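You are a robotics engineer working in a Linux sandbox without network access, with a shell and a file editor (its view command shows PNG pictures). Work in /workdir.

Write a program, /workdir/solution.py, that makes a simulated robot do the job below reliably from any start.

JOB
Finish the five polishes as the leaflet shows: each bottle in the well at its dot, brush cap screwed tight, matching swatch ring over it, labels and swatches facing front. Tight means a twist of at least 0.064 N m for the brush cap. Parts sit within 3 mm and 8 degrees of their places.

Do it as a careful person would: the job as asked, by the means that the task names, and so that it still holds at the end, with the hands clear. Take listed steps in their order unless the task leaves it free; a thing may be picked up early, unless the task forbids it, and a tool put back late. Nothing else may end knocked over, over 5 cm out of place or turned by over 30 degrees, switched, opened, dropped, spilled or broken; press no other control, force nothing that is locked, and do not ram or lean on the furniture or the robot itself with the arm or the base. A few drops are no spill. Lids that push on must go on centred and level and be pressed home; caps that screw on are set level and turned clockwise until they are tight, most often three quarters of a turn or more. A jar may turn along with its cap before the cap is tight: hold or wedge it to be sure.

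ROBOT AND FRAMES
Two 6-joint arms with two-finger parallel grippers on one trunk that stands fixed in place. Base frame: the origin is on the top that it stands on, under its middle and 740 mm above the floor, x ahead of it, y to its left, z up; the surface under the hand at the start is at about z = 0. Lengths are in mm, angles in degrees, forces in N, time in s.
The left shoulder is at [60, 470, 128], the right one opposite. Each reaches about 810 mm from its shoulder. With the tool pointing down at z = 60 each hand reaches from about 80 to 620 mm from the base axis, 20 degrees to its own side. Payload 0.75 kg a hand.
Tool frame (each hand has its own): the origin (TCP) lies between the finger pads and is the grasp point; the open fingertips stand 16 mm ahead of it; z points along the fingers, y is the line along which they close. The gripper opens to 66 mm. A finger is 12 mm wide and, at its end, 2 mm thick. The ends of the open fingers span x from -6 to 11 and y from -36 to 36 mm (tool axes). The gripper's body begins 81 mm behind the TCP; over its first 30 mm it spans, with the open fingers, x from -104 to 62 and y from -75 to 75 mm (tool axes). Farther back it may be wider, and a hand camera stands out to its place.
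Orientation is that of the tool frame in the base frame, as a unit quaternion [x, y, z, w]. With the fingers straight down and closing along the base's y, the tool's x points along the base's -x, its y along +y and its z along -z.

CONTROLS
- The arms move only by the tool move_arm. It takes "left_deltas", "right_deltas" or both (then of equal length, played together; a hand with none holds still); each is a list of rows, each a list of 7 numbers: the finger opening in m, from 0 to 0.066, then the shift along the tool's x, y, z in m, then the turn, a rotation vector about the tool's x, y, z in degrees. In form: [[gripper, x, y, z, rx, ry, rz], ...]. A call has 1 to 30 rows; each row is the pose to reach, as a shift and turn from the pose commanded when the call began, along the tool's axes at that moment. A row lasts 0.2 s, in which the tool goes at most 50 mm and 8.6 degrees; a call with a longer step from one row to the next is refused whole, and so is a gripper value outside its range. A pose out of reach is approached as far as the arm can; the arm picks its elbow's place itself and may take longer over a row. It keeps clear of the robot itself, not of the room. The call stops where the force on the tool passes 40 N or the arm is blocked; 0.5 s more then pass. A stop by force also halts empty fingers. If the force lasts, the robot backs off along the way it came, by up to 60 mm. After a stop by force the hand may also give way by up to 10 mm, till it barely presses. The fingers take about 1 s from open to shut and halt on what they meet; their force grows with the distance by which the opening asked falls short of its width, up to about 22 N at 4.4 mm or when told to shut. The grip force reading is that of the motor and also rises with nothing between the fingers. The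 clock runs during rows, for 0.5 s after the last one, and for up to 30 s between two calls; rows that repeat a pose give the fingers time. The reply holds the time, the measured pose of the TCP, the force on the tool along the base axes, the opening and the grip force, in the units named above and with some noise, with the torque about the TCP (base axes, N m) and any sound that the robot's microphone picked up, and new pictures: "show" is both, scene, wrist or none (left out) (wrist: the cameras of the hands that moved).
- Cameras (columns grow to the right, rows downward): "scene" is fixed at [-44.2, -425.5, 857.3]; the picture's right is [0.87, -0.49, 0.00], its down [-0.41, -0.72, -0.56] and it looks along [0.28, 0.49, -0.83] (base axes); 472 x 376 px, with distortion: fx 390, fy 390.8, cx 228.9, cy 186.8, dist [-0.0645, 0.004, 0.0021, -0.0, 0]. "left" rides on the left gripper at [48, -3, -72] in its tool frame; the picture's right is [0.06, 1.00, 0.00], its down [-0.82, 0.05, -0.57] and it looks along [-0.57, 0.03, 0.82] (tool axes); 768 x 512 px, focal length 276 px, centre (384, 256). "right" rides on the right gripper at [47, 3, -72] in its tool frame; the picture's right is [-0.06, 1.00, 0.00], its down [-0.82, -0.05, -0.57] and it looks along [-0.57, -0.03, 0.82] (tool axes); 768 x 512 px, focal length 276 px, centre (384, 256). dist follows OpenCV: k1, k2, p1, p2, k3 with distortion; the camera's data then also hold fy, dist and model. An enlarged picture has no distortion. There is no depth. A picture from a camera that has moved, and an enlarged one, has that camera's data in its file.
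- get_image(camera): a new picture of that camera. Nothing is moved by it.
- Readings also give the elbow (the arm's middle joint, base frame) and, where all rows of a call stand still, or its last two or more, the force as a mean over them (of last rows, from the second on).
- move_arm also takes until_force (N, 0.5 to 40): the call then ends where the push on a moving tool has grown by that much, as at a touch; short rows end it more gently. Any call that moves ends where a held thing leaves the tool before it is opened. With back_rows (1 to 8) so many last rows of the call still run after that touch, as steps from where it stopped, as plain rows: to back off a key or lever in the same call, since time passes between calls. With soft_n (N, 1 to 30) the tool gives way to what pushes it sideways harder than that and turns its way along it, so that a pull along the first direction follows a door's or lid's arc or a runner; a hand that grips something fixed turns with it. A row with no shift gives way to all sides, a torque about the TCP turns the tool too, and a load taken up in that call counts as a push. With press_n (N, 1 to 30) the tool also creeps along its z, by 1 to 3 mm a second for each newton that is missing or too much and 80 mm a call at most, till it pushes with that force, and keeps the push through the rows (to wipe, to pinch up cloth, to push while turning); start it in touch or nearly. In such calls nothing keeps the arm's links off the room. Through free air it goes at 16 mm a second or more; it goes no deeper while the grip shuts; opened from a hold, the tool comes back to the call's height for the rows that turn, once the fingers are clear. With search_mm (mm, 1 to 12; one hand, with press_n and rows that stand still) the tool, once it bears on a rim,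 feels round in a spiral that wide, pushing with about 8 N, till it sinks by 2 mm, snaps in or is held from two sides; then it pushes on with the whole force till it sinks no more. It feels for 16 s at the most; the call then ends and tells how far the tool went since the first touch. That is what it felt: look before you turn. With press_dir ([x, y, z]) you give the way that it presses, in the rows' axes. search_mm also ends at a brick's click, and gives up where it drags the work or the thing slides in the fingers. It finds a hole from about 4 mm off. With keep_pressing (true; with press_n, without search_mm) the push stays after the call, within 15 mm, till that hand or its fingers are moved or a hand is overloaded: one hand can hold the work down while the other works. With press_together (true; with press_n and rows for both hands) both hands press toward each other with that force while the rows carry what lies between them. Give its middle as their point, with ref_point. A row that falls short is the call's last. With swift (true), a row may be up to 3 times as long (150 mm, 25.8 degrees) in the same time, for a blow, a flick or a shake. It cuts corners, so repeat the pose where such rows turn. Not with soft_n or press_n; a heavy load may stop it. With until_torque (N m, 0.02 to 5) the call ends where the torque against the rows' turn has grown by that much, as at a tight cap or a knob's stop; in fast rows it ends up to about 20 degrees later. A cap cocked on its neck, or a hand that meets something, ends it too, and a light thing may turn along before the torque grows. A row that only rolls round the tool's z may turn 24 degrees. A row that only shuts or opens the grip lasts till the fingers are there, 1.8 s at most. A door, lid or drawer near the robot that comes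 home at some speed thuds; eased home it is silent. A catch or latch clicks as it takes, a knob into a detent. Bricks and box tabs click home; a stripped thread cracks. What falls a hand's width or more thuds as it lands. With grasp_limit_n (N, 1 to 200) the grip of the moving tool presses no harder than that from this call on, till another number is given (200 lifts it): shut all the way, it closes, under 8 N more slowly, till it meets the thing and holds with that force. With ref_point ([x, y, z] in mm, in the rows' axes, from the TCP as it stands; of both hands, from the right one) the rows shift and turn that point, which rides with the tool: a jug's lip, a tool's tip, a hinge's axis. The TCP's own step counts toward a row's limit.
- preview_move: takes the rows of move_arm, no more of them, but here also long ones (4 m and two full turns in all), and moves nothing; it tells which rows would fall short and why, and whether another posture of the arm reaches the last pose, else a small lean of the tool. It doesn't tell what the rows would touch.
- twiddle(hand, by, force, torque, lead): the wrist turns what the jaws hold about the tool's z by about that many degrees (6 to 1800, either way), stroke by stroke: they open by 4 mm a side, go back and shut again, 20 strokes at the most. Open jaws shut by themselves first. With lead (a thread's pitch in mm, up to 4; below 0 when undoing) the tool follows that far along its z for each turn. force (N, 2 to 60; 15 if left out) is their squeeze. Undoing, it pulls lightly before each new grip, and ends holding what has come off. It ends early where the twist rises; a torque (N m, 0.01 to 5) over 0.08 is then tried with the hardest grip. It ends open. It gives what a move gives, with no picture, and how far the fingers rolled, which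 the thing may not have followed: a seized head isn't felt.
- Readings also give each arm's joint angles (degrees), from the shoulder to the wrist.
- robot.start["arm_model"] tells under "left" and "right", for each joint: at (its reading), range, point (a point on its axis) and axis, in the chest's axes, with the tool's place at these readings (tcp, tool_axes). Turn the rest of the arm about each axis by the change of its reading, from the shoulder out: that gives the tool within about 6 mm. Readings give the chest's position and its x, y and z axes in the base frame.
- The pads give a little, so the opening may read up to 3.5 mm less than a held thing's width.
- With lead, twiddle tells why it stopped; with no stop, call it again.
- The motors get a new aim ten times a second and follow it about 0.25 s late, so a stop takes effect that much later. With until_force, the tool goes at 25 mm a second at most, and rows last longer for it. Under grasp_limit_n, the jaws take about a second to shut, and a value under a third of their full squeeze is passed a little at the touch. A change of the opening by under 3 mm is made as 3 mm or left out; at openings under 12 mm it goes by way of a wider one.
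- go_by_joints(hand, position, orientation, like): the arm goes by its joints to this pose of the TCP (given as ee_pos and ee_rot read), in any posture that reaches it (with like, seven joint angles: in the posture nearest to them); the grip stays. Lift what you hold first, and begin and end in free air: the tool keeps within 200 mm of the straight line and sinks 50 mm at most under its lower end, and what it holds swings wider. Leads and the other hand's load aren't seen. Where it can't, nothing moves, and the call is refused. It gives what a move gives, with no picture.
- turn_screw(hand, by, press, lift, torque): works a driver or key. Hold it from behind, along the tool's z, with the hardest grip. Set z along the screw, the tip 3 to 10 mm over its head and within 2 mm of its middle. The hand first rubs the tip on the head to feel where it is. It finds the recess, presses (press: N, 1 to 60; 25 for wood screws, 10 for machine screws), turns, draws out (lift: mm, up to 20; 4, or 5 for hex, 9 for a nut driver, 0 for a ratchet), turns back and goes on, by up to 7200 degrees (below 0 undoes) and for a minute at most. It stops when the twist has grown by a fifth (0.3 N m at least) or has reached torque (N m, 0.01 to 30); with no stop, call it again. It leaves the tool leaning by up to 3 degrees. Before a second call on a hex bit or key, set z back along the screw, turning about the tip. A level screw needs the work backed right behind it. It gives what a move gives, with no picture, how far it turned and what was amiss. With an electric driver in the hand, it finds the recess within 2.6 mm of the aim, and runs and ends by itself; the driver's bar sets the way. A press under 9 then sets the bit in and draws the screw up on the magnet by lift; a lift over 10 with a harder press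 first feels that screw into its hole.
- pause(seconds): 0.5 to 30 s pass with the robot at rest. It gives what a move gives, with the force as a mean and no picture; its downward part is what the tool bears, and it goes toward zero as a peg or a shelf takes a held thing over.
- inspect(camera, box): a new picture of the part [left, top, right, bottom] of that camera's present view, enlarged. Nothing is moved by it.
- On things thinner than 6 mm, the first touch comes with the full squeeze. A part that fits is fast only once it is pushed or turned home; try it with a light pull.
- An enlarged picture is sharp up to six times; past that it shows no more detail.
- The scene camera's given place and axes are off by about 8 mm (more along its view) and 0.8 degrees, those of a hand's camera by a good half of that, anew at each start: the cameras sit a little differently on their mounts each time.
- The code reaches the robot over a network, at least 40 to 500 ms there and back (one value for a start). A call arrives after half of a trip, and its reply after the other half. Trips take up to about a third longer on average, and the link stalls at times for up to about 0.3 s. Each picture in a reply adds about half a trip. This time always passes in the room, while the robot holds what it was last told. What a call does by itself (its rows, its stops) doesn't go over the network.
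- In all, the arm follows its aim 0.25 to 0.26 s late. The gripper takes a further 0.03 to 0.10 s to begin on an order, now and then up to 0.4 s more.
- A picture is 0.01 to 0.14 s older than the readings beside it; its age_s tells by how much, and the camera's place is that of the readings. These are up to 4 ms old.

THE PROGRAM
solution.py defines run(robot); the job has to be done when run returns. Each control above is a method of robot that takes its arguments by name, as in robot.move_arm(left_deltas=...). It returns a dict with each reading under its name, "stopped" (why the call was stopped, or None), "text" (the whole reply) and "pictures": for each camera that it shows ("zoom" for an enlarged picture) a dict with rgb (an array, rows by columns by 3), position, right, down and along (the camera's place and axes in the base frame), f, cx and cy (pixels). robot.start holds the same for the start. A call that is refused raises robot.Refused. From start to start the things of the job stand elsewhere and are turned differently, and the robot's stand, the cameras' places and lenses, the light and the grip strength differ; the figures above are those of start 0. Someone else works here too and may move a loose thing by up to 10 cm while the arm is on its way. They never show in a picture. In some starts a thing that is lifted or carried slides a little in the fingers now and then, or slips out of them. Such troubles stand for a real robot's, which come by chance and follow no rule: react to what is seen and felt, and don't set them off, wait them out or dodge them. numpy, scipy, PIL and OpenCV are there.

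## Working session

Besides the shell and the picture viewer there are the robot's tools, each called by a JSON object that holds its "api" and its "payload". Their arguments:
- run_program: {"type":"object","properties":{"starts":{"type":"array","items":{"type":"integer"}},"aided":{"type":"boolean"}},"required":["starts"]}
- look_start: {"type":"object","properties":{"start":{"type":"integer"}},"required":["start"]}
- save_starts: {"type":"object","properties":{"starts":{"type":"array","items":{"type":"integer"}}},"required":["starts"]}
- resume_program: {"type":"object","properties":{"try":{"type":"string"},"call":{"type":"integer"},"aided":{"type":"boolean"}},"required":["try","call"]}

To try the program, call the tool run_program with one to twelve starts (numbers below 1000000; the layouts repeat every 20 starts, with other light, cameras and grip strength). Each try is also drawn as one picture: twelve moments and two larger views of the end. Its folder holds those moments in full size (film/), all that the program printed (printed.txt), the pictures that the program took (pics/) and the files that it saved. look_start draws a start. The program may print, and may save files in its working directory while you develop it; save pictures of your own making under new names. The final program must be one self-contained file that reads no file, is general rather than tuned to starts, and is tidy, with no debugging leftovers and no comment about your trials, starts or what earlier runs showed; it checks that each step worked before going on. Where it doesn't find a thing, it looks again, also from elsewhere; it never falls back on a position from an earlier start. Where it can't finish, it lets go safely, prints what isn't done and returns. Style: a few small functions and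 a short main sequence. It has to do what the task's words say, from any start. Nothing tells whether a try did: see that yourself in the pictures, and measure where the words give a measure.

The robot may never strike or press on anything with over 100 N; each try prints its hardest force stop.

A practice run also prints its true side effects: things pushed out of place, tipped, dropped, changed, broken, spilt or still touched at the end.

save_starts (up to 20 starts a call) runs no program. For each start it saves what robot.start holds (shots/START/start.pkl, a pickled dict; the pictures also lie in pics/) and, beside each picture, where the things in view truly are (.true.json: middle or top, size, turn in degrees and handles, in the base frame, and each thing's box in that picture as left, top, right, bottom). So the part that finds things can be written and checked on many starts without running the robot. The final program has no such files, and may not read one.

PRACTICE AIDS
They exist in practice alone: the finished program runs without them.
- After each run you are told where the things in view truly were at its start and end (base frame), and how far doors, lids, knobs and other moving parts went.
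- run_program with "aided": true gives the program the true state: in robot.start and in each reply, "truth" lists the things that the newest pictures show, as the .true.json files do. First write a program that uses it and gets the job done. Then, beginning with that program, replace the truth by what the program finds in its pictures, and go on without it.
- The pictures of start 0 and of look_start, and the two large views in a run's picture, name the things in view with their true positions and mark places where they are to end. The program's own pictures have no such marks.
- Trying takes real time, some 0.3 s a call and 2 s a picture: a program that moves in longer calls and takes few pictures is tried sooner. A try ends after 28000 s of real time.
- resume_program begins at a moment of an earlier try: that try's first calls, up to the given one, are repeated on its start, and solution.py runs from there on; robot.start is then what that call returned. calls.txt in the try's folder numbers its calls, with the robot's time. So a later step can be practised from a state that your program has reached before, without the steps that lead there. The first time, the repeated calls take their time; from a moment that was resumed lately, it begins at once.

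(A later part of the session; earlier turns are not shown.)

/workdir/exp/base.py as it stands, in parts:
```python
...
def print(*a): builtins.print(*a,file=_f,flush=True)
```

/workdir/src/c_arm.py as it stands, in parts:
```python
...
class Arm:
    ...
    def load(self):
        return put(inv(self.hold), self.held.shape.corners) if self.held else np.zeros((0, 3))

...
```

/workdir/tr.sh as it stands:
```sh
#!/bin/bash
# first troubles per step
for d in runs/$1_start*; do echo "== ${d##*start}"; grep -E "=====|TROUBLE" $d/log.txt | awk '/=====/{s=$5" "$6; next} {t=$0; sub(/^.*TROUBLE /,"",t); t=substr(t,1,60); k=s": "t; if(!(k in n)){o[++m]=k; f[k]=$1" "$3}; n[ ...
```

{"api": "run_program", "payload": {"starts": [368,369,370,371,372,373,374,375,376,377,381,387]}}

```text
start 368: the program ran to its end; ended at 1197 s after 784 calls; force stops 0; side effects: none; picture: runs/028_start368/film.png
truly, at the start (base frame, mm): house color rack middle [285.0, 40.0, 11.0], turned -96.0 degrees; house polish bottle middle [266.0, 430.0, 30.0], turned -89.0 degrees; house polish bottle middle [258.0, 363.0, 30.0], turned -103.0 degrees; house polish bottle middle [255.0, 295.0, 30.0], turned -92.0 degrees; house polish bottle middle [334.0, 391.0, 30.0], turned -100.0 degrees; house polish bottle middle [338.0, 335.0, 30.0], turned 124.0 degrees; swatch ring middle [261.0, -168.0, 19.0], turned -90.0 degrees; swatch ring middle [261.0, -214.0, 19.0], turned -90.0 degrees; swatch ring middle [261.0, -260.0, 19.0], turned -90.0 degrees; swatch ring middle [261.0, -306.0, 19.0], turned -90.0 degrees; swatch ring middle [261.0, -352.0, 19.0], turned -90.0 degrees; brush cap middle [357.0, -161.0, 15.0], turned 10.0 degrees; brush cap middle [330.0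, -214.0, 41.0], turned -90.0 degrees; brush cap middle [330.0, -260.0, 41.0], turned -90.0 degrees; brush cap middle [330.0, -306.0, 41.0], turned -90.0 degrees; brush cap middle [330.0, -352.0, 41.0], turned -90.0 degrees
truly, at the end (base frame, mm): house color rack middle [285.0, 41.0, 11.0], turned -96.0 degrees; house polish bottle middle [291.0, 40.0, 33.0], turned -98.0 degrees; house polish bottle middle [279.0, -75.0, 33.0], turned -96.0 degrees; house polish bottle middle [304.0, 155.0, 33.0], turned -100.0 degrees; house polish bottle middle [298.0, 98.0, 33.0], turned -99.0 degrees; house polish bottle middle [284.0, -17.0, 33.0], turned -97.0 degrees; swatch ring middle [283.0, -17.0, 58.0], turned -97.0 degrees; swatch ring middle [303.0, 155.0, 58.0], turned -99.0 degrees; swatch ring middle [278.0, -75.0, 58.0], turned -95.0 degrees; swatch ring middle [290.0, 41.0, 58.0], turned -99.0 degrees; swatch ring middle [295.0, 98.0, 58.0], turned -97.0 degrees; brush cap middle [279.0, -75.0, 48.0], turned 120.0 degrees; brush cap middle [304.0, 155.0, 48.0], turned -24.0 degrees; brush cap middle [298.0, 98.0, 48.0], turned -104.0 degrees; brush cap middle [291.0, 40.0, 48.0], turned -58.0 degrees; brush cap middle [284.0, -17.0, 48.0], turned -54.0 degrees

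start 369: the program ran to its end; ended at 1166 s after 724 calls; force stops 0; side effects: none; picture: runs/028_start369/film.png
truly, at the start (base frame, mm): house color rack middle [336.0, 67.0, 11.0], turned -94.0 degrees; house polish bottle middle [265.0, 439.0, 30.0], turned -90.0 degrees; house polish bottle middle [256.0, 371.0, 30.0], turned -104.0 degrees; house polish bottle middle [265.0, 310.0, 30.0], turned -32.0 degrees; house polish bottle middle [336.0, 408.0, 30.0], turned 64.0 degrees; house polish bottle middle [323.0, 328.0, 30.0], turned -87.0 degrees; swatch ring middle [277.0, -159.0, 19.0], turned -89.0 degrees; swatch ring middle [277.0, -205.0, 19.0], turned -89.0 degrees; swatch ring middle [278.0, -251.0, 19.0], turned -89.0 degrees; swatch ring middle [278.0, -297.0, 19.0], turned -89.0 degrees; swatch ring middle [279.0, -343.0, 19.0], turned -89.0 degrees; brush cap middle [346.0, -159.0, 41.0], turned -89.0 degrees; brush cap middle [346.0, -205.0, 41.0], turned -89.0 degrees; brush cap middle [347.0, -251.0, 41.0], turned -89.0 degrees; brush cap middle [347.0, -297.0, 41.0], turned -89.0 degrees; brush cap middle [348.0, -343.0, 41.0], turned -89.0 degrees
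truly, at the end (base frame, mm): house color rack middle [336.0, 67.0, 11.0], turned -94.0 degrees; house polish bottle middle [342.0, 66.0, 33.0], turned -94.0 degrees; house polish bottle middle [335.0, -49.0, 33.0], turned -96.0 degrees; house polish bottle middle [351.0, 182.0, 33.0], turned -94.0 degrees; house polish bottle middle [347.0, 124.0, 33.0], turned -96.0 degrees; house polish bottle middle [339.0, 8.0, 33.0], turned -94.0 degrees; swatch ring middle [338.0, 7.0, 58.0], turned -96.0 degrees; swatch ring middle [349.0, 183.0, 58.0], turned -96.0 degrees; swatch ring middle [334.0, -48.0, 58.0], turned -94.0 degrees; swatch ring middle [340.0, 66.0, 58.0], turned -99.0 degrees; swatch ring middle [345.0, 125.0, 58.0], turned -99.0 degrees; brush cap middle [351.0, 182.0, 48.0], turned -54.0 degrees; brush cap middle [347.0, 124.0, 48.0], turned -109.0 degrees; brush cap middle [342.0, 66.0, 48.0], turned -103.0 degrees; brush cap middle [339.0, 8.0, 48.0], turned -71.0 degrees; brush cap middle [335.0, -49.0, 48.0], turned -56.0 degrees

start 370: the program ran to its end; ended at 1562 s after 996 calls; force stops 0; side effects: none; picture: runs/028_start370/film.png
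truly, at the start (base frame, mm): house color rack middle [313.0, 59.0, 11.0], turned -72.0 degrees; house polish bottle middle [274.0, 351.0, 30.0], turned 5.0 degrees; house polish bottle middle [288.0, 292.0, 30.0], turned -86.0 degrees; house polish bottle middle [356.0, 397.0, 30.0], turned -94.0 degrees; house polish bottle middle [356.0, 326.0, 30.0], turned -80.0 degrees; swatch ring middle [255.0, -169.0, 19.0], turned -88.0 degrees; swatch ring middle [256.0, -215.0, 19.0], turned -88.0 degrees; swatch ring middle [258.0, -261.0, 19.0], turned -88.0 degrees; swatch ring middle [260.0, -307.0, 19.0], turned -88.0 degrees; swatch ring middle [261.0, -373.0, 19.0], turned -171.0 degrees; brush cap middle [323.0, -166.0, 41.0], turned -88.0 degrees; brush cap middle [325.0, -212.0, 41.0], turned -88.0 degrees; brush cap middle [327.0, -258.0, 41.0], turned -88.0 degrees; brush cap middle [329.0, -304.0, 41.0], turned -88.0 degrees; brush cap middle [330.0, -350.0, 41.0], turned -88.0 degrees; polish set leaflet middle [559.0, 100.0, 133.0], turned -91.0 degrees
truly, at the end (base frame, mm): house color rack middle [313.0, 59.0, 11.0], turned -72.0 degrees; house polish bottle middle [319.0, 60.0, 33.0], turned -72.0 degrees; house polish bottle middle [355.0, -50.0, 33.0], turned -72.0 degrees; house polish bottle middle [283.0, 172.0, 33.0], turned -73.0 degrees; house polish bottle middle [301.0, 116.0, 33.0], turned -75.0 degrees; house polish bottle middle [337.0, 6.0, 33.0], turned -72.0 degrees; swatch ring middle [336.0, 7.0, 58.0], turned -74.0 degrees; swatch ring middle [281.0, 171.0, 58.0], turned -71.0 degrees; swatch ring middle [354.0, -50.0, 58.0], turned -71.0 degrees; swatch ring middle [318.0, 60.0, 58.0], turned -76.0 degrees; swatch ring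 middle [300.0, 116.0, 58.0], turned -73.0 degrees; brush cap middle [283.0, 172.0, 48.0], turned -74.0 degrees; brush cap middle [301.0, 116.0, 48.0], turned -92.0 degrees; brush cap middle [319.0, 60.0, 48.0], turned -115.0 degrees; brush cap middle [337.0, 6.0, 48.0], turned -53.0 degrees; brush cap middle [355.0, -50.0, 48.0], turned -63.0 degrees

start 371: the program ran to its end; ended at 1200 s after 793 calls; force stops 0; side effects: none; picture: runs/028_start371/film.png
truly, at the start (base frame, mm): house color rack middle [273.0, 50.0, 11.0], turned -96.0 degrees; house polish bottle middle [289.0, 457.0, 30.0], turned -106.0 degrees; house polish bottle middle [281.0, 398.0, 30.0], turned 166.0 degrees; house polish bottle middle [239.0, 331.0, 30.0], turned -109.0 degrees; house polish bottle middle [354.0, 378.0, 30.0], turned 58.0 degrees; house polish bottle middle [327.0, 328.0, 30.0], turned -66.0 degrees; swatch ring middle [247.0, -160.0, 19.0], turned -90.0 degrees; swatch ring middle [247.0, -206.0, 19.0], turned -90.0 degrees; swatch ring middle [247.0, -252.0, 19.0], turned -90.0 degrees; swatch ring middle [247.0, -298.0, 19.0], turned -90.0 degrees; swatch ring middle [248.0, -344.0, 19.0], turned -90.0 degrees; brush cap middle [316.0, -160.0, 41.0], turned -90.0 degrees; brush cap middle [316.0, -206.0, 41.0], turned -90.0 degrees; brush cap middle [316.0, -252.0, 41.0], turned -90.0 degrees; brush cap middle [316.0, -298.0, 41.0], turned -90.0 degrees; brush cap middle [316.0, -344.0, 41.0], turned -90.0 degrees
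truly, at the end (base frame, mm): house color rack middle [273.0, 50.0, 11.0], turned -96.0 degrees; house polish bottle middle [280.0, 49.0, 33.0], turned -97.0 degrees; house polish bottle middle [268.0, -66.0, 33.0], turned -99.0 degrees; house polish bottle middle [291.0, 165.0, 33.0], turned -98.0 degrees; house polish bottle middle [285.0, 107.0, 33.0], turned -99.0 degrees; house polish bottle middle [274.0, -9.0, 33.0], turned -99.0 degrees; swatch ring middle [272.0, -7.0, 58.0], turned -98.0 degrees; swatch ring middle [288.0, 165.0, 58.0], turned -99.0 degrees; swatch ring middle [266.0, -66.0, 58.0], turned -96.0 degrees; swatch ring middle [278.0, 51.0, 58.0], turned -96.0 degrees; swatch ring middle [283.0, 108.0, 58.0], turned -97.0 degrees; brush cap middle [291.0, 165.0, 48.0], turned -21.0 degrees; brush cap middle [285.0, 107.0, 48.0], turned -118.0 degrees; brush cap middle [280.0, 49.0, 48.0], turned -57.0 degrees; brush cap middle [274.0, -9.0, 48.0], turned -75.0 degrees; brush cap middle [268.0, -66.0, 48.0], turned -44.0 degrees

start 372: the program ran to its end; ended at 1510 s after 919 calls; force stops 0; side effects: none; picture: runs/028_start372/film.png
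truly, at the start (base frame, mm): house color rack middle [328.0, -14.0, 11.0], turned -82.0 degrees; house polish bottle middle [340.0, 394.0, 30.0], turned -91.0 degrees; house polish bottle middle [329.0, 327.0, 30.0], turned -105.0 degrees; house polish bottle middle [324.0, 259.0, 30.0], turned -94.0 degrees; house polish bottle middle [406.0, 352.0, 30.0], turned -102.0 degrees; house polish bottle middle [396.0, 282.0, 30.0], turned -88.0 degrees; swatch ring middle [311.0, -218.0, 19.0], turned -90.0 degrees; swatch ring middle [311.0, -264.0, 19.0], turned -90.0 degrees; swatch ring middle [311.0, -310.0, 19.0], turned -90.0 degrees; swatch ring middle [311.0, -356.0, 19.0], turned -90.0 degrees; swatch ring middle [311.0, -402.0, 19.0], turned -90.0 degrees; brush cap middle [352.0, -229.0, 15.0], turned 87.0 degrees; brush cap middle [380.0, -264.0, 41.0], turned -90.0 degrees; brush cap middle [380.0, -310.0, 41.0], turned -90.0 degrees; brush cap middle [380.0, -356.0, 41.0], turned -90.0 degrees; brush cap middle [380.0, -402.0, 41.0], turned -90.0 degrees
truly, at the end (base frame, mm): house color rack middle [328.0, -14.0, 11.0], turned -82.0 degrees; house polish bottle middle [335.0, -12.0, 33.0], turned -83.0 degrees; house polish bottle middle [352.0, -127.0, 33.0], turned -82.0 degrees; house polish bottle middle [318.0, 102.0, 33.0], turned -85.0 degrees; house polish bottle middle [327.0, 45.0, 33.0], turned -82.0 degrees; house polish bottle middle [342.0, -70.0, 33.0], turned -82.0 degrees; swatch ring middle [341.0, -70.0, 58.0], turned -81.0 degrees; swatch ring middle [317.0, 101.0, 58.0], turned -84.0 degrees; swatch ring middle [350.0, -127.0, 58.0], turned -81.0 degrees; swatch ring middle [334.0, -12.0, 58.0], turned -80.0 degrees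; swatch ring middle [326.0, 45.0, 58.0], turned -81.0 degrees; brush cap middle [352.0, -127.0, 48.0], turned 112.0 degrees; brush cap middle [318.0, 102.0, 48.0], turned -85.0 degrees; brush cap middle [327.0, 45.0, 48.0], turned 20.0 degrees; brush cap middle [335.0, -12.0, 48.0], turned -46.0 degrees; brush cap middle [342.0, -70.0, 48.0], turned -60.0 degrees

start 373: the program ran to its end; ended at 1256 s after 756 calls; force stops 0; side effects: none; picture: runs/028_start373/film.png
truly, at the start (base frame, mm): house color rack middle [336.0, 41.0, 11.0], turned -88.0 degrees; house polish bottle middle [261.0, 419.0, 30.0], turned -84.0 degrees; house polish bottle middle [259.0, 351.0, 30.0], turned -98.0 degrees; house polish bottle middle [259.0, 300.0, 30.0], turned -25.0 degrees; house polish bottle middle [332.0, 385.0, 30.0], turned -95.0 degrees; house polish bottle middle [330.0, 314.0, 30.0], turned -81.0 degrees; swatch ring middle [263.0, -163.0, 19.0], turned -88.0 degrees; swatch ring middle [265.0, -209.0, 19.0], turned -88.0 degrees; swatch ring middle [267.0, -255.0, 19.0], turned -88.0 degrees; swatch ring middle [269.0, -301.0, 19.0], turned -88.0 degrees; swatch ring middle [271.0, -347.0, 19.0], turned -88.0 degrees; brush cap middle [332.0, -160.0, 41.0], turned -88.0 degrees; brush cap middle [334.0, -206.0, 41.0], turned -88.0 degrees; brush cap middle [336.0, -252.0, 41.0], turned -88.0 degrees; brush cap middle [337.0, -298.0, 41.0], turned -88.0 degrees; brush cap middle [339.0, -344.0, 41.0], turned -88.0 degrees
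truly, at the end (base frame, mm): house color rack middle [336.0, 41.0, 11.0], turned -88.0 degrees; house polish bottle middle [342.0, 41.0, 33.0], turned -88.0 degrees; house polish bottle middle [347.0, -75.0, 33.0], turned -87.0 degrees; house polish bottle middle [338.0, 157.0, 33.0], turned -88.0 degrees; house polish bottle middle [340.0, 99.0, 33.0], turned -89.0 degrees; house polish bottle middle [345.0, -17.0, 33.0], turned -88.0 degrees; swatch ring middle [343.0, -17.0, 58.0], turned -90.0 degrees; swatch ring middle [336.0, 157.0, 58.0], turned -85.0 degrees; swatch ring middle [345.0, -75.0, 58.0], turned -88.0 degrees; swatch ring middle [341.0, 41.0, 58.0], turned -87.0 degrees; swatch ring middle [339.0, 98.0, 58.0], turned -87.0 degrees; brush cap middle [338.0, 157.0, 48.0], turned -84.0 degrees; brush cap middle [340.0, 99.0, 48.0], turned -125.0 degrees; brush cap middle [342.0, 41.0, 48.0], turned -102.0 degrees; brush cap middle [345.0, -17.0, 48.0], turned -31.0 degrees; brush cap middle [347.0, -75.0, 48.0], turned -62.0 degrees

start 374: the program ran to its end; ended at 1284 s after 907 calls; force stops 0; side effects: none; picture: runs/028_start374/film.png
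truly, at the start (base frame, mm): house color rack middle [373.0, -57.0, 11.0], turned -87.0 degrees; house polish bottle middle [309.0, 312.0, 30.0], turned -115.0 degrees; house polish bottle middle [311.0, 239.0, 30.0], turned 82.0 degrees; house polish bottle middle [316.0, 152.0, 30.0], turned 47.0 degrees; house polish bottle middle [385.0, 284.0, 30.0], turned -99.0 degrees; house polish bottle middle [382.0, 184.0, 30.0], turned -162.0 degrees; swatch ring middle [299.0, -265.0, 19.0], turned -94.0 degrees; swatch ring middle [296.0, -311.0, 19.0], turned -94.0 degrees; swatch ring middle [293.0, -357.0, 19.0], turned -94.0 degrees; swatch ring middle [290.0, -403.0, 19.0], turned -94.0 degrees; swatch ring middle [287.0, -449.0, 19.0], turned -94.0 degrees; brush cap middle [368.0, -270.0, 41.0], turned -94.0 degrees; brush cap middle [390.0, -315.0, 15.0], turned -90.0 degrees; brush cap middle [362.0, -362.0, 41.0], turned -94.0 degrees; brush cap middle [359.0, -407.0, 41.0], turned -94.0 degrees; brush cap middle [356.0, -453.0, 41.0], turned -94.0 degrees
truly, at the end (base frame, mm): house color rack middle [372.0, -57.0, 11.0], turned -87.0 degrees; house polish bottle middle [379.0, -56.0, 33.0], turned -89.0 degrees; house polish bottle middle [385.0, -172.0, 33.0], turned -86.0 degrees; house polish bottle middle [374.0, 60.0, 33.0], turned -87.0 degrees; house polish bottle middle [376.0, 1.0, 33.0], turned -87.0 degrees; house polish bottle middle [381.0, -114.0, 33.0], turned -87.0 degrees; swatch ring middle [379.0, -115.0, 58.0], turned -88.0 degrees; swatch ring middle [373.0, 60.0, 58.0], turned -86.0 degrees; swatch ring middle [382.0, -173.0, 58.0], turned -87.0 degrees; swatch ring middle [378.0, -57.0, 58.0], turned -88.0 degrees;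 swatch ring middle [375.0, 1.0, 58.0], turned -85.0 degrees; brush cap middle [374.0, 60.0, 48.0], turned -116.0 degrees; brush cap middle [385.0, -172.0, 48.0], turned 155.0 degrees; brush cap middle [376.0, 1.0, 48.0], turned -54.0 degrees; brush cap middle [379.0, -56.0, 48.0], turned -59.0 degrees; brush cap middle [381.0, -114.0, 48.0], turned -29.0 degrees

start 375: the program ran to its end; ended at 1115 s after 716 calls; force stops 0; side effects: none; picture: runs/028_start375/film.png
truly, at the start (base frame, mm): house color rack middle [322.0, 63.0, 11.0], turned -75.0 degrees; house polish bottle middle [262.0, 420.0, 30.0], turned -84.0 degrees; house polish bottle middle [260.0, 352.0, 30.0], turned -98.0 degrees; house polish bottle middle [249.0, 300.0, 30.0], turned 53.0 degrees; house polish bottle middle [333.0, 387.0, 30.0], turned -95.0 degrees; house polish bottle middle [343.0, 338.0, 30.0], turned 154.0 degrees; swatch ring middle [259.0, -159.0, 19.0], turned -93.0 degrees; swatch ring middle [257.0, -205.0, 19.0], turned -93.0 degrees; swatch ring middle [255.0, -251.0, 19.0], turned -93.0 degrees; swatch ring middle [252.0, -297.0, 19.0], turned -93.0 degrees; swatch ring middle [255.0, -355.0, 19.0], turned 8.0 degrees; brush cap middle [328.0, -163.0, 41.0], turned -93.0 degrees; brush cap middle [326.0, -209.0, 41.0], turned -93.0 degrees; brush cap middle [323.0, -255.0, 41.0], turned -93.0 degrees; brush cap middle [321.0, -301.0, 41.0], turned -93.0 degrees; brush cap middle [319.0, -346.0, 41.0], turned -93.0 degrees
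truly, at the end (base frame, mm): house color rack middle [322.0, 64.0, 11.0], turned -75.0 degrees; house polish bottle middle [328.0, 66.0, 33.0], turned -75.0 degrees; house polish bottle middle [358.0, -46.0, 33.0], turned -75.0 degrees; house polish bottle middle [298.0, 178.0, 33.0], turned -78.0 degrees; house polish bottle middle [313.0, 122.0, 33.0], turned -77.0 degrees; house polish bottle middle [343.0, 11.0, 33.0], turned -75.0 degrees; swatch ring middle [341.0, 11.0, 58.0], turned -77.0 degrees; swatch ring middle [297.0, 177.0, 58.0], turned -78.0 degrees; swatch ring middle [357.0, -47.0, 58.0], turned -75.0 degrees; swatch ring middle [327.0, 65.0, 58.0], turned -76.0 degrees; swatch ring middle [310.0, 122.0, 58.0], turned -78.0 degrees; brush cap middle [298.0, 178.0, 48.0], turned -165.0 degrees; brush cap middle [313.0, 122.0, 48.0], turned -54.0 degrees; brush cap middle [328.0, 66.0, 48.0], turned -52.0 degrees; brush cap middle [343.0, 11.0, 48.0], turned -71.0 degrees; brush cap middle [358.0, -46.0, 48.0], turned -1.0 degrees

start 376: the program ran to its end; ended at 1260 s after 712 calls; force stops 0; side effects: none; picture: runs/028_start376/film.png
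truly, at the start (base frame, mm): house color rack middle [324.0, -60.0, 11.0], turned 90.0 degrees; house polish bottle middle [309.0, 331.0, 30.0], turned -82.0 degrees; house polish bottle middle [309.0, 263.0, 30.0], turned -96.0 degrees; house polish bottle middle [330.0, 206.0, 30.0], turned -173.0 degrees; house polish bottle middle [381.0, 300.0, 30.0], turned -93.0 degrees; house polish bottle middle [398.0, 237.0, 30.0], turned 15.0 degrees; swatch ring middle [292.0, -269.0, 19.0], turned -87.0 degrees; swatch ring middle [295.0, -315.0, 19.0], turned -87.0 degrees; swatch ring middle [298.0, -361.0, 19.0], turned -87.0 degrees; swatch ring middle [301.0, -407.0, 19.0], turned -87.0 degrees; swatch ring middle [295.0, -464.0, 19.0], turned -166.0 degrees; brush cap middle [361.0, -265.0, 41.0], turned -87.0 degrees; brush cap middle [364.0, -311.0, 41.0], turned -87.0 degrees; brush cap middle [367.0, -357.0, 41.0], turned -87.0 degrees; brush cap middle [369.0, -403.0, 41.0], turned -87.0 degrees; brush cap middle [372.0, -449.0, 41.0], turned -87.0 degrees
truly, at the end (base frame, mm): house color rack middle [324.0, -60.0, 11.0], turned 90.0 degrees; house polish bottle middle [318.0, -60.0, 33.0], turned 88.0 degrees; house polish bottle middle [318.0, 56.0, 33.0], turned 87.0 degrees; house polish bottle middle [317.0, -176.0, 33.0], turned 89.0 degrees; house polish bottle middle [318.0, -118.0, 33.0], turned 88.0 degrees; house polish bottle middle [317.0, -2.0, 33.0], turned 88.0 degrees; swatch ring middle [319.0, -3.0, 58.0], turned 90.0 degrees; swatch ring middle [319.0, -175.0, 58.0], turned 90.0 degrees; swatch ring middle [321.0, 57.0, 58.0], turned 89.0 degrees; swatch ring middle [320.0, -59.0, 58.0], turned 88.0 degrees; swatch ring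 middle [320.0, -117.0, 58.0], turned 89.0 degrees; brush cap middle [318.0, 56.0, 48.0], turned 164.0 degrees; brush cap middle [317.0, -2.0, 48.0], turned -60.0 degrees; brush cap middle [318.0, -60.0, 48.0], turned -53.0 degrees; brush cap middle [318.0, -118.0, 48.0], turned -49.0 degrees; brush cap middle [317.0, -176.0, 48.0], turned -100.0 degrees

start 377: the program ran to its end; ended at 1219 s after 655 calls; force stops 0; side effects: none; picture: runs/028_start377/film.png
truly, at the start (base frame, mm): house color rack middle [352.0, -22.0, 11.0], turned -91.0 degrees; house polish bottle middle [306.0, 329.0, 30.0], turned -82.0 degrees; house polish bottle middle [307.0, 253.0, 30.0], turned 7.0 degrees; house polish bottle middle [311.0, 193.0, 30.0], turned -85.0 degrees; house polish bottle middle [377.0, 298.0, 30.0], turned -93.0 degrees; house polish bottle middle [379.0, 227.0, 30.0], turned -79.0 degrees; swatch ring middle [331.0, -257.0, 19.0], turned -93.0 degrees; swatch ring middle [329.0, -303.0, 19.0], turned -93.0 degrees; swatch ring middle [326.0, -349.0, 19.0], turned -93.0 degrees; swatch ring middle [324.0, -395.0, 19.0], turned -93.0 degrees; swatch ring middle [319.0, -456.0, 19.0], turned 104.0 degrees; brush cap middle [400.0, -261.0, 41.0], turned -93.0 degrees; brush cap middle [398.0, -307.0, 41.0], turned -93.0 degrees; brush cap middle [395.0, -353.0, 41.0], turned -93.0 degrees; brush cap middle [419.0, -403.0, 15.0], turned -97.0 degrees; brush cap middle [390.0, -445.0, 41.0], turned -93.0 degrees
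truly, at the end (base frame, mm): house color rack middle [352.0, -22.0, 11.0], turned -91.0 degrees; house polish bottle middle [359.0, -22.0, 33.0], turned -93.0 degrees; house polish bottle middle [357.0, -138.0, 33.0], turned -92.0 degrees; house polish bottle middle [360.0, 94.0, 33.0], turned -94.0 degrees; house polish bottle middle [360.0, 36.0, 33.0], turned -91.0 degrees; house polish bottle middle [358.0, -80.0, 33.0], turned -92.0 degrees; swatch ring middle [357.0, -80.0, 58.0], turned -94.0 degrees; swatch ring middle [358.0, 93.0, 58.0], turned -92.0 degrees; swatch ring middle [355.0, -137.0, 58.0], turned -91.0 degrees; swatch ring middle [358.0, -22.0, 58.0], turned -90.0 degrees; swatch ring middle [358.0, 37.0, 58.0], turned -92.0 degrees; brush cap middle [360.0, 94.0, 48.0], turned -104.0 degrees; brush cap middle [360.0, 36.0, 48.0], turned -40.0 degrees; brush cap middle [359.0, -22.0, 48.0], turned -60.0 degrees; brush cap middle [357.0, -138.0, 48.0], turned 105.0 degrees; brush cap middle [358.0, -80.0, 48.0], turned -53.0 degrees

start 381: the program ran to its end; ended at 1543 s after 1016 calls; force stops 0; side effects: none; picture: runs/028_start381/film.png
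truly, at the start (base frame, mm): house color rack middle [311.0, 48.0, 11.0], turned -93.0 degrees; house polish bottle middle [251.0, 267.0, 30.0], turned -139.0 degrees; house polish bottle middle [335.0, 384.0, 30.0], turned -98.0 degrees; house polish bottle middle [349.0, 311.0, 30.0], turned -162.0 degrees; swatch ring middle [243.0, -164.0, 19.0], turned -90.0 degrees; swatch ring middle [243.0, -210.0, 19.0], turned -90.0 degrees; swatch ring middle [243.0, -256.0, 19.0], turned -90.0 degrees; swatch ring middle [243.0, -302.0, 19.0], turned -90.0 degrees; swatch ring middle [244.0, -362.0, 19.0], turned 77.0 degrees; brush cap middle [312.0, -165.0, 41.0], turned -90.0 degrees; brush cap middle [312.0, -211.0, 41.0], turned -90.0 degrees; brush cap middle [312.0, -257.0, 41.0], turned -90.0 degrees; brush cap middle [285.0, -310.0, 15.0], turned 86.0 degrees; brush cap middle [312.0, -349.0, 41.0], turned -90.0 degrees; polish set leaflet middle [546.0, 129.0, 133.0], turned -90.0 degrees; brush board middle [277.0, -257.0, 19.0], turned -90.0 degrees
truly, at the end (base frame, mm): house color rack middle [311.0, 48.0, 11.0], turned -93.0 degrees; house polish bottle middle [317.0, 48.0, 33.0], turned -93.0 degrees; house polish bottle middle [312.0, -69.0, 33.0], turned -94.0 degrees; house polish bottle middle [323.0, 163.0, 33.0], turned -93.0 degrees; house polish bottle middle [320.0, 106.0, 33.0], turned -95.0 degrees; house polish bottle middle [315.0, -10.0, 33.0], turned -94.0 degrees; swatch ring middle [314.0, -10.0, 58.0], turned -96.0 degrees; swatch ring middle [322.0, 163.0, 58.0], turned -92.0 degrees; swatch ring middle [310.0, -68.0, 58.0], turned -93.0 degrees; swatch ring middle [315.0, 49.0, 58.0], turned -95.0 degrees; swatch ring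 middle [318.0, 106.0, 58.0], turned -93.0 degrees; brush cap middle [323.0, 163.0, 48.0], turned -50.0 degrees; brush cap middle [320.0, 106.0, 48.0], turned -111.0 degrees; brush cap middle [317.0, 48.0, 48.0], turned -91.0 degrees; brush cap middle [312.0, -69.0, 48.0], turned 142.0 degrees; brush cap middle [315.0, -10.0, 48.0], turned -57.0 degrees

start 387: the program ran to its end; ended at 1391 s after 883 calls; force stops 0; side effects: ring purple is still touched; picture: runs/028_start387/film.png
truly, at the start (base frame, mm): house color rack middle [400.0, 6.0, 11.0], turned 85.0 degrees; house polish bottle middle [308.0, 376.0, 30.0], turned 169.0 degrees; house polish bottle middle [314.0, 307.0, 30.0], turned -108.0 degrees; house polish bottle middle [305.0, 240.0, 30.0], turned -97.0 degrees; house polish bottle middle [392.0, 329.0, 30.0], turned -105.0 degrees; house polish bottle middle [379.0, 259.0, 30.0], turned -91.0 degrees; swatch ring middle [296.0, -219.0, 19.0], turned -86.0 degrees; swatch ring middle [299.0, -265.0, 19.0], turned -86.0 degrees; swatch ring middle [303.0, -310.0, 19.0], turned -86.0 degrees; swatch ring middle [306.0, -356.0, 19.0], turned -86.0 degrees; swatch ring middle [309.0, -402.0, 19.0], turned -86.0 degrees; brush cap middle [365.0, -214.0, 41.0], turned -86.0 degrees; brush cap middle [368.0, -260.0, 41.0], turned -86.0 degrees; brush cap middle [371.0, -306.0, 41.0], turned -86.0 degrees; brush cap middle [344.0, -357.0, 15.0], turned 85.0 degrees; brush cap middle [378.0, -397.0, 41.0], turned -86.0 degrees
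truly, at the end (base frame, mm): house color rack middle [400.0, 6.0, 11.0], turned 85.0 degrees; house polish bottle middle [394.0, 6.0, 33.0], turned 82.0 degrees; house polish bottle middle [404.0, 123.0, 33.0], turned 85.0 degrees; house polish bottle middle [383.0, -109.0, 33.0], turned 81.0 degrees; house polish bottle middle [389.0, -52.0, 33.0], turned 83.0 degrees; house polish bottle middle [399.0, 65.0, 33.0], turned 85.0 degrees; swatch ring middle [396.0, 61.0, 180.0], turned 78.0 degrees; swatch ring middle [299.0, -265.0, 19.0], turned -86.0 degrees; swatch ring middle [405.0, 122.0, 58.0], turned 83.0 degrees; swatch ring middle [326.0, -359.0, 19.0], turned -80.0 degrees; swatch ring middle [308.0, -402.0, 19.0], turned -86.0 degrees; brush cap middle [404.0, 123.0, 48.0], turned -49.0 degrees; brush cap middle [399.0, 65.0, 48.0], turned -25.0 degrees; brush cap middle [394.0, 6.0, 48.0], turned -59.0 degrees; brush cap middle [383.0, -109.0, 48.0], turned -73.0 degrees; brush cap middle [389.0, -52.0, 48.0], turned -40.0 degrees
The left hand is not clear yet: row 1 steps farther than a row can; nothing moved
The left hand is not clear yet: row 1 steps farther than a row can; nothing moved
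The left hand is not clear yet: row 1 steps farther than a row can; nothing moved
The left hand is not clear yet: row 1 steps farther than a row can; nothing moved
The left hand is not clear yet: row 2 steps farther than a row can; nothing moved
The left hand is not clear yet: row 1 steps farther than a row can; nothing moved
The right hand is not clear yet: row 2 steps farther than a row can; nothing moved
The right hand is not clear yet: row 1 steps farther than a row can; nothing moved
The right hand is not clear yet: row 2 steps farther than a row can; nothing moved
^^^^
  File "solution.py", line 1739, in work_through
    queue = [polish for polish in queue if not attempt(bench, step, polish)]
                                               ~~~~~~~^^^^^^^^^^^^^^^^^^^^^
  File "solution.py", line 1724, in attempt
    DBG.note('=====', step.__name__, polish.colour)  #DBG
    ~~~~~~~~^^^^^^^^^^^^^^^^^^^^^^^^^^^^^^^^^^^^^^^
  File "solution.py", line 1782, in note
    if a[0] == '=====' and DBG.troubles > 12: raise RuntimeError('enough troubles')
                                              ^^^^^^^^^^^^^^^^^^^^^^^^^^^^^^^^^^^^^
RuntimeError: enough troubles
```

```bash
cd /workdir && ./tr.sh 028 8; grep -n -B22 -A10 -m1 "steps farther" runs/028_start387/log.txt | cut -c1-200
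```

```text
== 368
  104 v22 stand_bottle purple: the purple bottle is no longer where it was x1
== 369
== 370
  240 v32 stand_bottle yellow: stopped in row 9 (left hand): the held thing left the tool;  x1
== 371
  538 v83 seat_cap pink: the brush has missed the bottle x1
== 372
  408 v55 seat_cap yellow: the brush has missed the bottle x1
  519 v71 seat_cap yellow: the cap does not slip over the neck x1
== 373
  578 v84 seat_cap purple: the cap does not slip over the neck x1
== 374
  92 v20 stand_bottle pink: the pink bottle is no longer where it was x1
  1071 v135 hang_ring red: the red ring does not go in x2
== 375
== 376
  940 v90 screw_cap pink: the cap is not screwed down tight x1
== 377
== 381
  498 v79 seat_cap purple: the cap does not slip over the neck x1
  1128 v125 hang_ring yellow: the yellow ring is no longer where it was x1
  1238 v144 hang_ring teal: the teal ring does not go in x5
== 387
  554 v69 seat_cap yellow: the cap does not slip over the neck x1
  1232 v116 hang_ring purple: the purple ring does not go in x4
  1343 v120 hang_ring purple: row 1 steps farther than a row can; nothing moved x1
  1373 v122 hang_ring teal: row 1 steps farther than a row can; nothing moved x3
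  1377 v122 hang_ring teal: row 2 steps farther than a row can; nothing moved x2
  1387 v122 hang_ring yellow: row 1 steps farther than a row can; nothing moved x2
551-1297 c799 v118 lowered 26 [-2.36  1.54  8.31] [12.8, -14.8, 8.1]
552-1297 c799 v118 TROUBLE the purple ring does not go in
553-1299 c801 v118 ===== hang_ring purple
554-1299 c801 v118 END 18.87 [415.16  59.84  45.21] 0.00 [-49.07  58.29  37.21  -4.16  90.82 -39.75]
555-1300 c803 v119 in hand purple ring 0.71 0.73 [-0.03 -0.67 -0.38 -4.75 -0.03 -0.11]
556-1300 c803 v119 see gold cap 1.00 [-0.41 -0.51 -0.14  0.09  0.03  0.12]
557-1309 c809 v119 settle 4 [  0.7   -1.26 -16.08]
558-1312 c810 v119 lowered 26 [-0.73  1.62 15.  ] [9.1, -8.5, -1.1]
559-1320 c816 v119 settle 4 [  0.26  -1.18 -19.75]
560-1323 c817 v119 lowered 26 [-0.64  2.65 10.96] [13.8, -14.9, 2.6]
561-1330 c823 v119 settle 4 [ -1.3    1.33 -28.67]
562-1334 c824 v119 lowered 26 [ 1.97  1.91 17.26] [2.4, -2.8, 4.1]
563-1334 c824 v119 TROUBLE the purple ring does not go in
564-1336 c826 v119 ===== hang_ring purple
565-1336 c826 v119 END 35.66 [415.16  59.84  45.21] 0.00 [-47.9   62.83  29.31  -7.2   97.85 -39.43]
566-1337 c828 v120 in hand purple ring 0.72 0.72 [ 0.01 -0.17  0.82 -0.99  0.08 -1.54]
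567-1337 c828 v120 see gold cap 1.00 [-0.75 -2.22  0.32  0.05 -0.05 -0.27]
568-1339 c829 v120 TEXT left hand out of reach, approached as far as the arm can: row 1 (row 1: the arm is stretched; short by 21.0 mm and 1.0 degrees)
569-1340 c830 v120 TEXT left hand out of reach, approached as far as the arm can: row 1 (row 1: the arm is stretched; short by 22.0 mm and 2.0 degrees)
570-1341 c831 v120 TEXT left hand out of reach, approached as far as the arm can: row 1 (row 1: the arm is stretched; short by 30.0 mm and 2.0 degrees)
571-1342 c832 v120 TEXT left hand out of reach, approached as far as the arm can: row 1 (row 1: the arm is stretched; short by 11.0 mm and 1.0 degrees)
572-1343 c833 v120 TEXT left hand out of reach, approached as far as the arm can: row 1 (row 1: the arm is stretched; short by 22.0 mm and 2.0 degrees)
573:1343 c833 v120 TROUBLE row 1 steps farther than a row can; nothing moved
574-1345 c835 v120 END 3.73 [185.  159.2   0. ] 0.00 [-62.37  22.36 110.38 -17.56  50.81 -64.82]
575-1347 c836 v120 TEXT left hand out of reach, approached as far as the arm can: row 2 (row 2: joint 3 at its end (1 is at the shoulder); short by 29.0 mm and 4.0 degrees)
576-1347 c837 v121 in hand purple ring 0.69 0.69 [-0.02 -0.29 -0.95 -0.89 -0.05  0.99]
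577-1350 c839 v121 ===== hang_ring teal
578-1350 c839 v121 PLAN teal ring 1 36.17 right lean 20.00 [  18.8    22.41  108.48    8.79   70.66 -163.88]
579-1351 c840 v121 TEXT left hand out of reach, approached as far as the arm can: row 2 (row 2: joint 3 at its end (1 is at the shoulder); short by 32.0 mm and 3.0 degrees)
580-1359 c843 v122 see teal ring 0.86 [ 0.57 -5.7  -0.32 -0.1   0.06  3.43]
581-1364 c846 v122 settle 2 [-0.65 -0.79  0.64]
582-1365 c847 v122 surround [0.39 1.27 0.04]
583-1370 c852 v122 settle 4 [-0.79 -0.76  0.04]
```

```bash
cd /workdir && grep -c "out of reach" runs/028_start*/log.txt | tr '\n' ' '; sed -n '/===== hang_ring/,$p' runs/028_start387/log.txt | head -44 | cut -c1-170; cat > /tmp/mv.py <<'E'
import pickle,sys,numpy as np
np.set_printoptions(precision=1,suppress=True,linewidth=200)
M=pickle.load(open(f'/workdir/runs/{sys.argv[1]}/log.pkl','rb'))['moves']
for m in M:
    if m['side']==sys.argv[2] and float(sys.argv[3])<m['t']<float(sys.argv[4]): print('%.0f'%m['t'],m['n'],'T' if m['touching'] else ' ','goal',m['goal'],'lack',m['goal']-m['q'],'aim-q',m['aims'][-1]-m['q'])
E
python3 /tmp/mv.py 028_start387 left 1120 1235
```

```text
runs/028_start368/log.txt:0 runs/028_start369/log.txt:0 runs/028_start370/log.txt:0 runs/028_start371/log.txt:0 runs/028_start372/log.txt:0 runs/028_start373/log.txt:0 runs/028_start374/log.txt:0 runs/028_start375/log.txt:0 runs/028_start376/log.txt:0 runs/028_start377/log.txt:0 runs/028_start381/log.txt:0 runs/028_start387/log.txt:10 1044 c638 v103 ===== hang_ring pink
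1044 c638 v103 PLAN pink ring 40 21.95 right lean 0.00 [ 31.13  14.34 117.24   2.31  50.6   33.16]
1057 c642 v104 see pink ring 0.73 [ 0.74  0.46 -1.37 -0.89 -0.1   1.39]
1061 c644 v104 settle 1 [-0.67 -0.78 -1.91]
1062 c645 v104 surround [0.98 0.52 0.46]
1063 c646 v104 settle 1 [-0.17 -0.36  0.33]
1065 c647 v104 gap 25.90 [-0.18  0.25  0.33  0.05 -0.22  0.16]
1067 c648 v104 END 18.30 [130.    9.2   0. ] 0.00 [81.75 44.7  70.37  1.92 66.99 -6.07]
1074 c650 v105 in hand pink ring 0.76 0.70 [-0.07 -0.78  0.84 -0.88 -0.06  2.33]
1080 c655 v105 settle 4 [0.51 0.64 0.11]
1081 c656 v105 lowered -4 [0.01 2.81 7.13] [-1.3, -4.0, 16.4]
1087 c660 v106 see pink ring 0.83 [-0.01  0.74 -1.13  0.07  0.28  3.44]
1087 c660 v106 PLAN pink ring 1 17.39 left lean 0.00 [-84.86  41.84  76.77   2.75  60.17   1.06]
1095 c663 v107 see pink ring 0.79 [-1.61 -1.88  1.5  -0.09  0.33 -4.5 ]
1099 c665 v107 settle 1 [ 0.14 -0.03  2.07]
1100 c666 v107 TEXT left hand out of reach, approached as far as the arm can: row 3 (row 3: the arm would meet the robot's body; short by 5.0 mm and 0.0 degrees)
1100 c666 v107 surround [-0.27  0.4   5.63]
1105 c671 v107 settle 4 [ 0.27 -0.79 -5.23]
1107 c672 v107 gap 25.60 [ 0.94 -0.22 -4.51  0.08 -0.04 -0.02]
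1109 c673 v107 END 4.05 [421.15 117.34  45.38] 0.00 [-46.71  41.46  66.61   2.36  69.42 -39.45]
1113 c675 v108 in hand pink ring 0.79 0.58 [ 0.71 -0.62 -0.34 -0.26  0.23  1.37]
1113 c675 v108 see gold cap 0.98 [ 0.74  0.36 -0.67  0.81  0.18 -0.74]
1117 c678 v108 settle 2 [ 0.56 -0.71 -1.  ]
1119 c679 v108 lowered 26 [-2.7   0.17  1.39] [0.6, -1.8, 4.9]
1122 c680 v108 lowered -1 [-1.34  0.59  2.95] [2.6, -2.9, 7.2]
1134 c688 v111 see rack 0.90 [ 0.07  0.23  0.13 -0.03  0.14 -0.14]
1134 c688 v111 RING 0.79 1.00 [ 0.34  0.89 -0.03  0.15 -0.04  0.37]
1134 c688 v111 ===== hang_ring purple
1134 c688 v111 PLAN purple ring 40 25.60 right lean 0.00 [ 44.18  22.79 105.43   2.51  54.12  43.83]
1148 c692 v112 see purple ring 0.76 [ 0.71 -0.2   0.25 -0.9   0.06 -0.99]
1153 c696 v112 settle 3 [-0.01  0.11  0.87]
1155 c697 v112 surround [ 0.34  0.61 -0.04]
1155 c697 v112 settle 0 [-0.34 -0.61  0.04]
1156 c698 v112 gap 25.90 [-0.26  0.19  1.15  0.19 -0.09  0.17]
1158 c699 v112 END 20.31 [130.    9.2   0. ] 0.00 [81.75 44.78 70.39  1.92 66.89 -6.07]
1165 c701 v113 in hand purple ring 0.82 0.82 [-0.04 -0.37  0.44 -0.46 -0.03  2.82]
1169 c704 v113 settle 2 [-0.43 -0.3  -0.78]
1170 c705 v113 lowered -4 [0.2  0.77 6.9 ] [0.7, -0.3, 19.0]
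1176 c709 v114 see purple ring 0.87 [ 0.28  0.35 -0.62 -0.78  0.26  1.79]
1176 c709 v114 PLAN purple ring 1 19.22 left lean 0.00 [-84.71  41.45  77.37   2.42  58.75   3.2 ]
1185 c712 v115 see purple ring 0.88 [-1.38 -1.98  1.07  0.19  0.13 -3.49]
1192 c718 v115 settle 4 [-0.2  -2.67  1.66]
1194 c719 v115 TEXT left hand out of reach, approached as far as the arm can: row 2 (row 2: the arm would meet the robot's body; short by 4.0 mm and 0.0 degrees)
1194 c719 v115 surround [-0.66  7.5   3.16]
1122 10 T goal [-46.8  41.8  66.5   2.4  69.5 -38.2] lack [ 0.1  0.2  0.3 -0.  -0.8 -0.1] aim-q [-0.2  1.   1.4  0.5 -3.1 -0.3]
1125 6   goal [-46.9  39.2  62.2   2.4  76.9 -37.9] lack [-0.   0.   1.1 -0.  -1.6 -0.2] aim-q [-0.3 -1.2  0.8  0.4 -2.5 -0.6]
1126 4   goal [-49.1  34.5  69.4   2.4  74.4 -40.1] lack [ 0.2 -0.   0.4 -0.1 -1.   0.1] aim-q [-0.1 -1.2  1.8  0.2 -3.3 -0.2]
1133 26   goal [-45.4  41.5  54.6   2.3  81.3 127.9] lack [ 0.  -0.3  0.5  0.3 -0.6 -0.1] aim-q [ 0.   0.5  0.6  0.2 -2.3  0.1]
1134 2   goal [-45.1  42.3  53.    2.3  82.1 140.8] lack [-0.2 -0.2  0.6 -0.2 -0.5 -0.4] aim-q [-0.2  0.4  0.9  0.3 -2.3 -0.1]
1144 26   goal [-29.5 -17.7 112.1   2.1  82.9 -10.2] lack [-0.5 -0.   1.1  0.1 -1.7 -0.8] aim-q [-0.6 -0.3  3.   0.1 -3.5 -1. ]
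1145 3   goal [-24.5 -24.2 114.7   2.   86.8 -24.4] lack [-0.9 -0.1  0.9  0.  -1.5 -1.1] aim-q [-1.2 -0.3  3.   0.3 -3.2 -1.6]
1185 17   goal [-84.8  37.9  74.3   2.4  65.4   3.2] lack [ 0.6  0.6 -0.9  0.1 -0.2  0.3] aim-q [ 0.1  1.1  0.8  0.2 -2.5  0. ]
1188 5   goal [-84.9  40.8  75.8   2.3  61.2   6.6] lack [ 0.4  0.6 -0.6  0.3 -0.4 -0.2] aim-q [ 0.   1.3  0.8  0.4 -2.7 -0.3]
1189 1   goal [-84.9  40.8  75.8   2.3  61.2   6.6] lack [ 0.4  0.4 -0.5  0.1 -0.3  0.7] aim-q [ 0.2  1.5  0.2  0.5 -2.6 -0.3]
1190 1   goal [-84.9  40.8  75.8   2.3  61.2   6.6] lack [ 0.1 -0.  -0.3  0.1 -0.2 -0.1] aim-q [ 0.1  1.2  0.1  0.5 -2.5 -0.3]
1191 1   goal [-84.9  40.8  75.8   2.3  61.2   6.6] lack [ 0.2 -0.  -0.3 -0.1 -0.2  0.4] aim-q [ 0.2  0.7 -0.   0.4 -2.5 -0.3]
1192 1   goal [-84.9  40.8  75.8   2.3  61.2   6.6] lack [-0.1 -0.  -0.3  0.1 -0.2 -0.2] aim-q [ 0.1  0.4 -0.2  0.2 -2.5 -0.4]
1194 3   goal [-84.9  41.8  76.5   2.3  59.4   6.6] lack [-0.   1.  -1.1  0.1 -0.9 -0.1] aim-q [-0.1  2.2 -0.   0.4 -3.2 -0.6]
1195 2   goal [-84.9  41.8  76.5   2.3  59.4   6.6] lack [ 0.   0.8 -0.   0.1 -1.5 -0.1] aim-q [-0.1  2.4 -0.2  0.6 -3.8 -0.7]
1196 1   goal [-84.9  41.8  76.5   2.3  59.4   6.6] lack [ 0.   0.6  0.   0.1 -1.4 -0.1] aim-q [-0.   2.5 -0.2  0.6 -3.7 -0.7]
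1197 1   goal [-84.9  41.8  76.5   2.3  59.4   6.6] lack [ 0.   0.5  0.1 -0.1 -1.4  0.4] aim-q [ 0.   2.4 -0.   0.5 -3.7 -0.3]
1198 1   goal [-84.9  41.8  76.5   2.3  59.4   6.6] lack [ 0.   0.6 -0.1 -0.  -1.2  0.3] aim-q [ 0.1  2.5  0.2  0.3 -3.4  0. ]
1199 1   goal [-84.9  41.8  76.5   2.3  59.4   6.6] lack [ 0.   0.5  0.1 -0.1 -1.5  0.3] aim-q [ 0.1  2.3 -0.   0.2 -3.7  0.2]
1202 6   goal [-84.9  38.6  73.9   2.2  66.    6.8] lack [-0.   0.8  1.4  0.1 -2.3  0.2] aim-q [-0.  -0.   1.2  0.4 -4.1 -0.2]
1206 16   goal [-50.2  52.   39.1   2.4  86.4 -42.6] lack [-0.6 -2.   2.3 -0.3 -2.6 -0.3] aim-q [-0.5 -0.1  3.1  0.2 -4.8 -0.9]
1209 5   goal [-51.8  48.   48.2   2.6  81.3 -43.1] lack [-0.1 -0.4  1.8  0.  -2.4  0.1] aim-q [-0.5 -1.5  3.3  0.1 -4.7 -0.6]
1210 1   goal [-51.8  48.   48.2   2.6  81.3 -43.1] lack [-0.1 -0.3  1.8  0.1 -2.4 -0.1] aim-q [-0.5 -1.6  3.4  0.2 -4.6 -0.2]
1211 1   goal [-51.8  48.   48.2   2.6  81.3 -43.1] lack [ 0.  -0.3  1.8 -0.2 -2.4  0.1] aim-q [-0.4 -1.7  3.4  0.2 -4.7 -0.6]
1212 1   goal [-51.8  48.   48.2   2.6  81.3 -43.1] lack [ 0.   0.1  1.6  0.1 -2.4  0. ] aim-q [-0.3 -1.4  3.2  0.2 -4.6 -0.3]
1213 2   goal [-51.8  48.   48.2   2.6  81.3 -43.1] lack [ 0.   0.2  0.7  0.1 -1.7  0.1] aim-q [-0.3  0.8  2.3  0.4 -3.9 -0.3]
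1214 1   goal [-51.8  48.   48.2   2.6  81.3 -43.1] lack [ 0.  -0.6  0.6  0.1 -1.6 -0.4] aim-q [-0.3  0.7  2.2  0.5 -3.9 -0.6]
1216 4 T goal [-51.8  48.4  50.    2.6  79.2 -43.1] lack [-0.   0.5  1.2 -0.  -2.4  0.1] aim-q [-0.4 -0.6  2.8  0.4 -4.7 -0.6]
1217 1   goal [-51.9  47.6  49.    2.6  81.  -43.1] lack [ 0.1  0.5  0.3 -0.2 -1.6  0.1] aim-q [-0.3 -1.   2.   0.2 -3.8 -0.1]
1218 1   goal [-51.9  47.6  49.    2.6  81.  -43.1] lack [ 0.  -0.1  0.3  0.1 -1.7 -0.5] aim-q [-0.2  1.   2.   0.3 -4.  -0.5]
1218 1   goal [-51.9  47.6  49.    2.6  81.  -43.1] lack [-0.  -0.1  0.3 -0.1 -1.7 -0. ] aim-q [-0.2 -0.3  1.9  0.3 -3.9 -0.7]
1220 1   goal [-51.9  47.6  49.    2.6  81.  -43.1] lack [-0.  -0.1  0.4 -0.1 -1.8  0.3] aim-q [-0.3 -0.9  2.1  0.1 -4.1 -0.4]
1220 1   goal [-51.9  47.6  49.    2.6  81.  -43.1] lack [ 0.   0.1  0.5  0.  -1.8  0.1] aim-q [-0.3 -1.2  2.2  0.2 -4.1 -0.2]
1221 1   goal [-51.9  47.6  49.    2.6  81.  -43.1] lack [-0.   0.1  0.5  0.  -1.8  0. ] aim-q [-0.3  0.2  2.1  0.2 -4.1 -0.2]
1223 6 T goal [-51.8  48.   50.7   2.6  78.8 -43.2] lack [ 0.1  0.7  0.7  0.  -1.9  0.1] aim-q [-0.2  1.7  2.4  0.3 -4.2 -0.2]
1225 2   goal [-52.   48.2  47.8   2.6  81.5 -43.3] lack [-0.1 -0.6  1.3 -0.  -2.5 -0.1] aim-q [-0.5  0.4  2.1  0.3 -4.3 -0.5]
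1226 1   goal [-52.   48.2  47.8   2.6  81.5 -43.3] lack [-0.1  0.   1.1  0.1 -1.9 -0. ] aim-q [-0.5 -1.3  2.7  0.3 -4.2 -0.7]
1227 1   goal [-52.   48.2  47.8   2.6  81.5 -43.3] lack [ 0.1  0.   0.9 -0.  -1.8  0.1] aim-q [-0.4 -0.6  2.5  0.3 -4.  -0.6]
1228 1   goal [-52.   48.2  47.8   2.6  81.5 -43.3] lack [ 0.1  0.   0.9 -0.1 -1.9  0.1] aim-q [-0.2 -0.2  2.5  0.2 -4.1 -0.1]
1229 1   goal [-52.   48.2  47.8   2.6  81.5 -43.3] lack [ 0.1 -0.1  1.1  0.  -2.2  0.1] aim-q [-0.1 -0.   2.7  0.2 -4.5 -0.1]
1230 1   goal [-52.   48.2  47.8   2.6  81.5 -43.3] lack [ 0.1  0.   0.9 -0.1 -2.1  0.1] aim-q [-0.1 -0.7  2.5  0.2 -4.3 -0. ]
1232 7 T goal [-52.   48.6  49.6   2.6  79.3 -43.3] lack [ 0.2  0.   1.6 -0.  -2.4  0. ] aim-q [-0.1  0.8  3.3  0.2 -4.7 -0.3]
1233 3   goal [-52.2  48.2  45.3   2.6  84.8 -43.3] lack [ 0.  -0.3  2.2 -0.1 -2.9  0.1] aim-q [-0.1 -1.6  3.   0.1 -4.6 -0.3]
```

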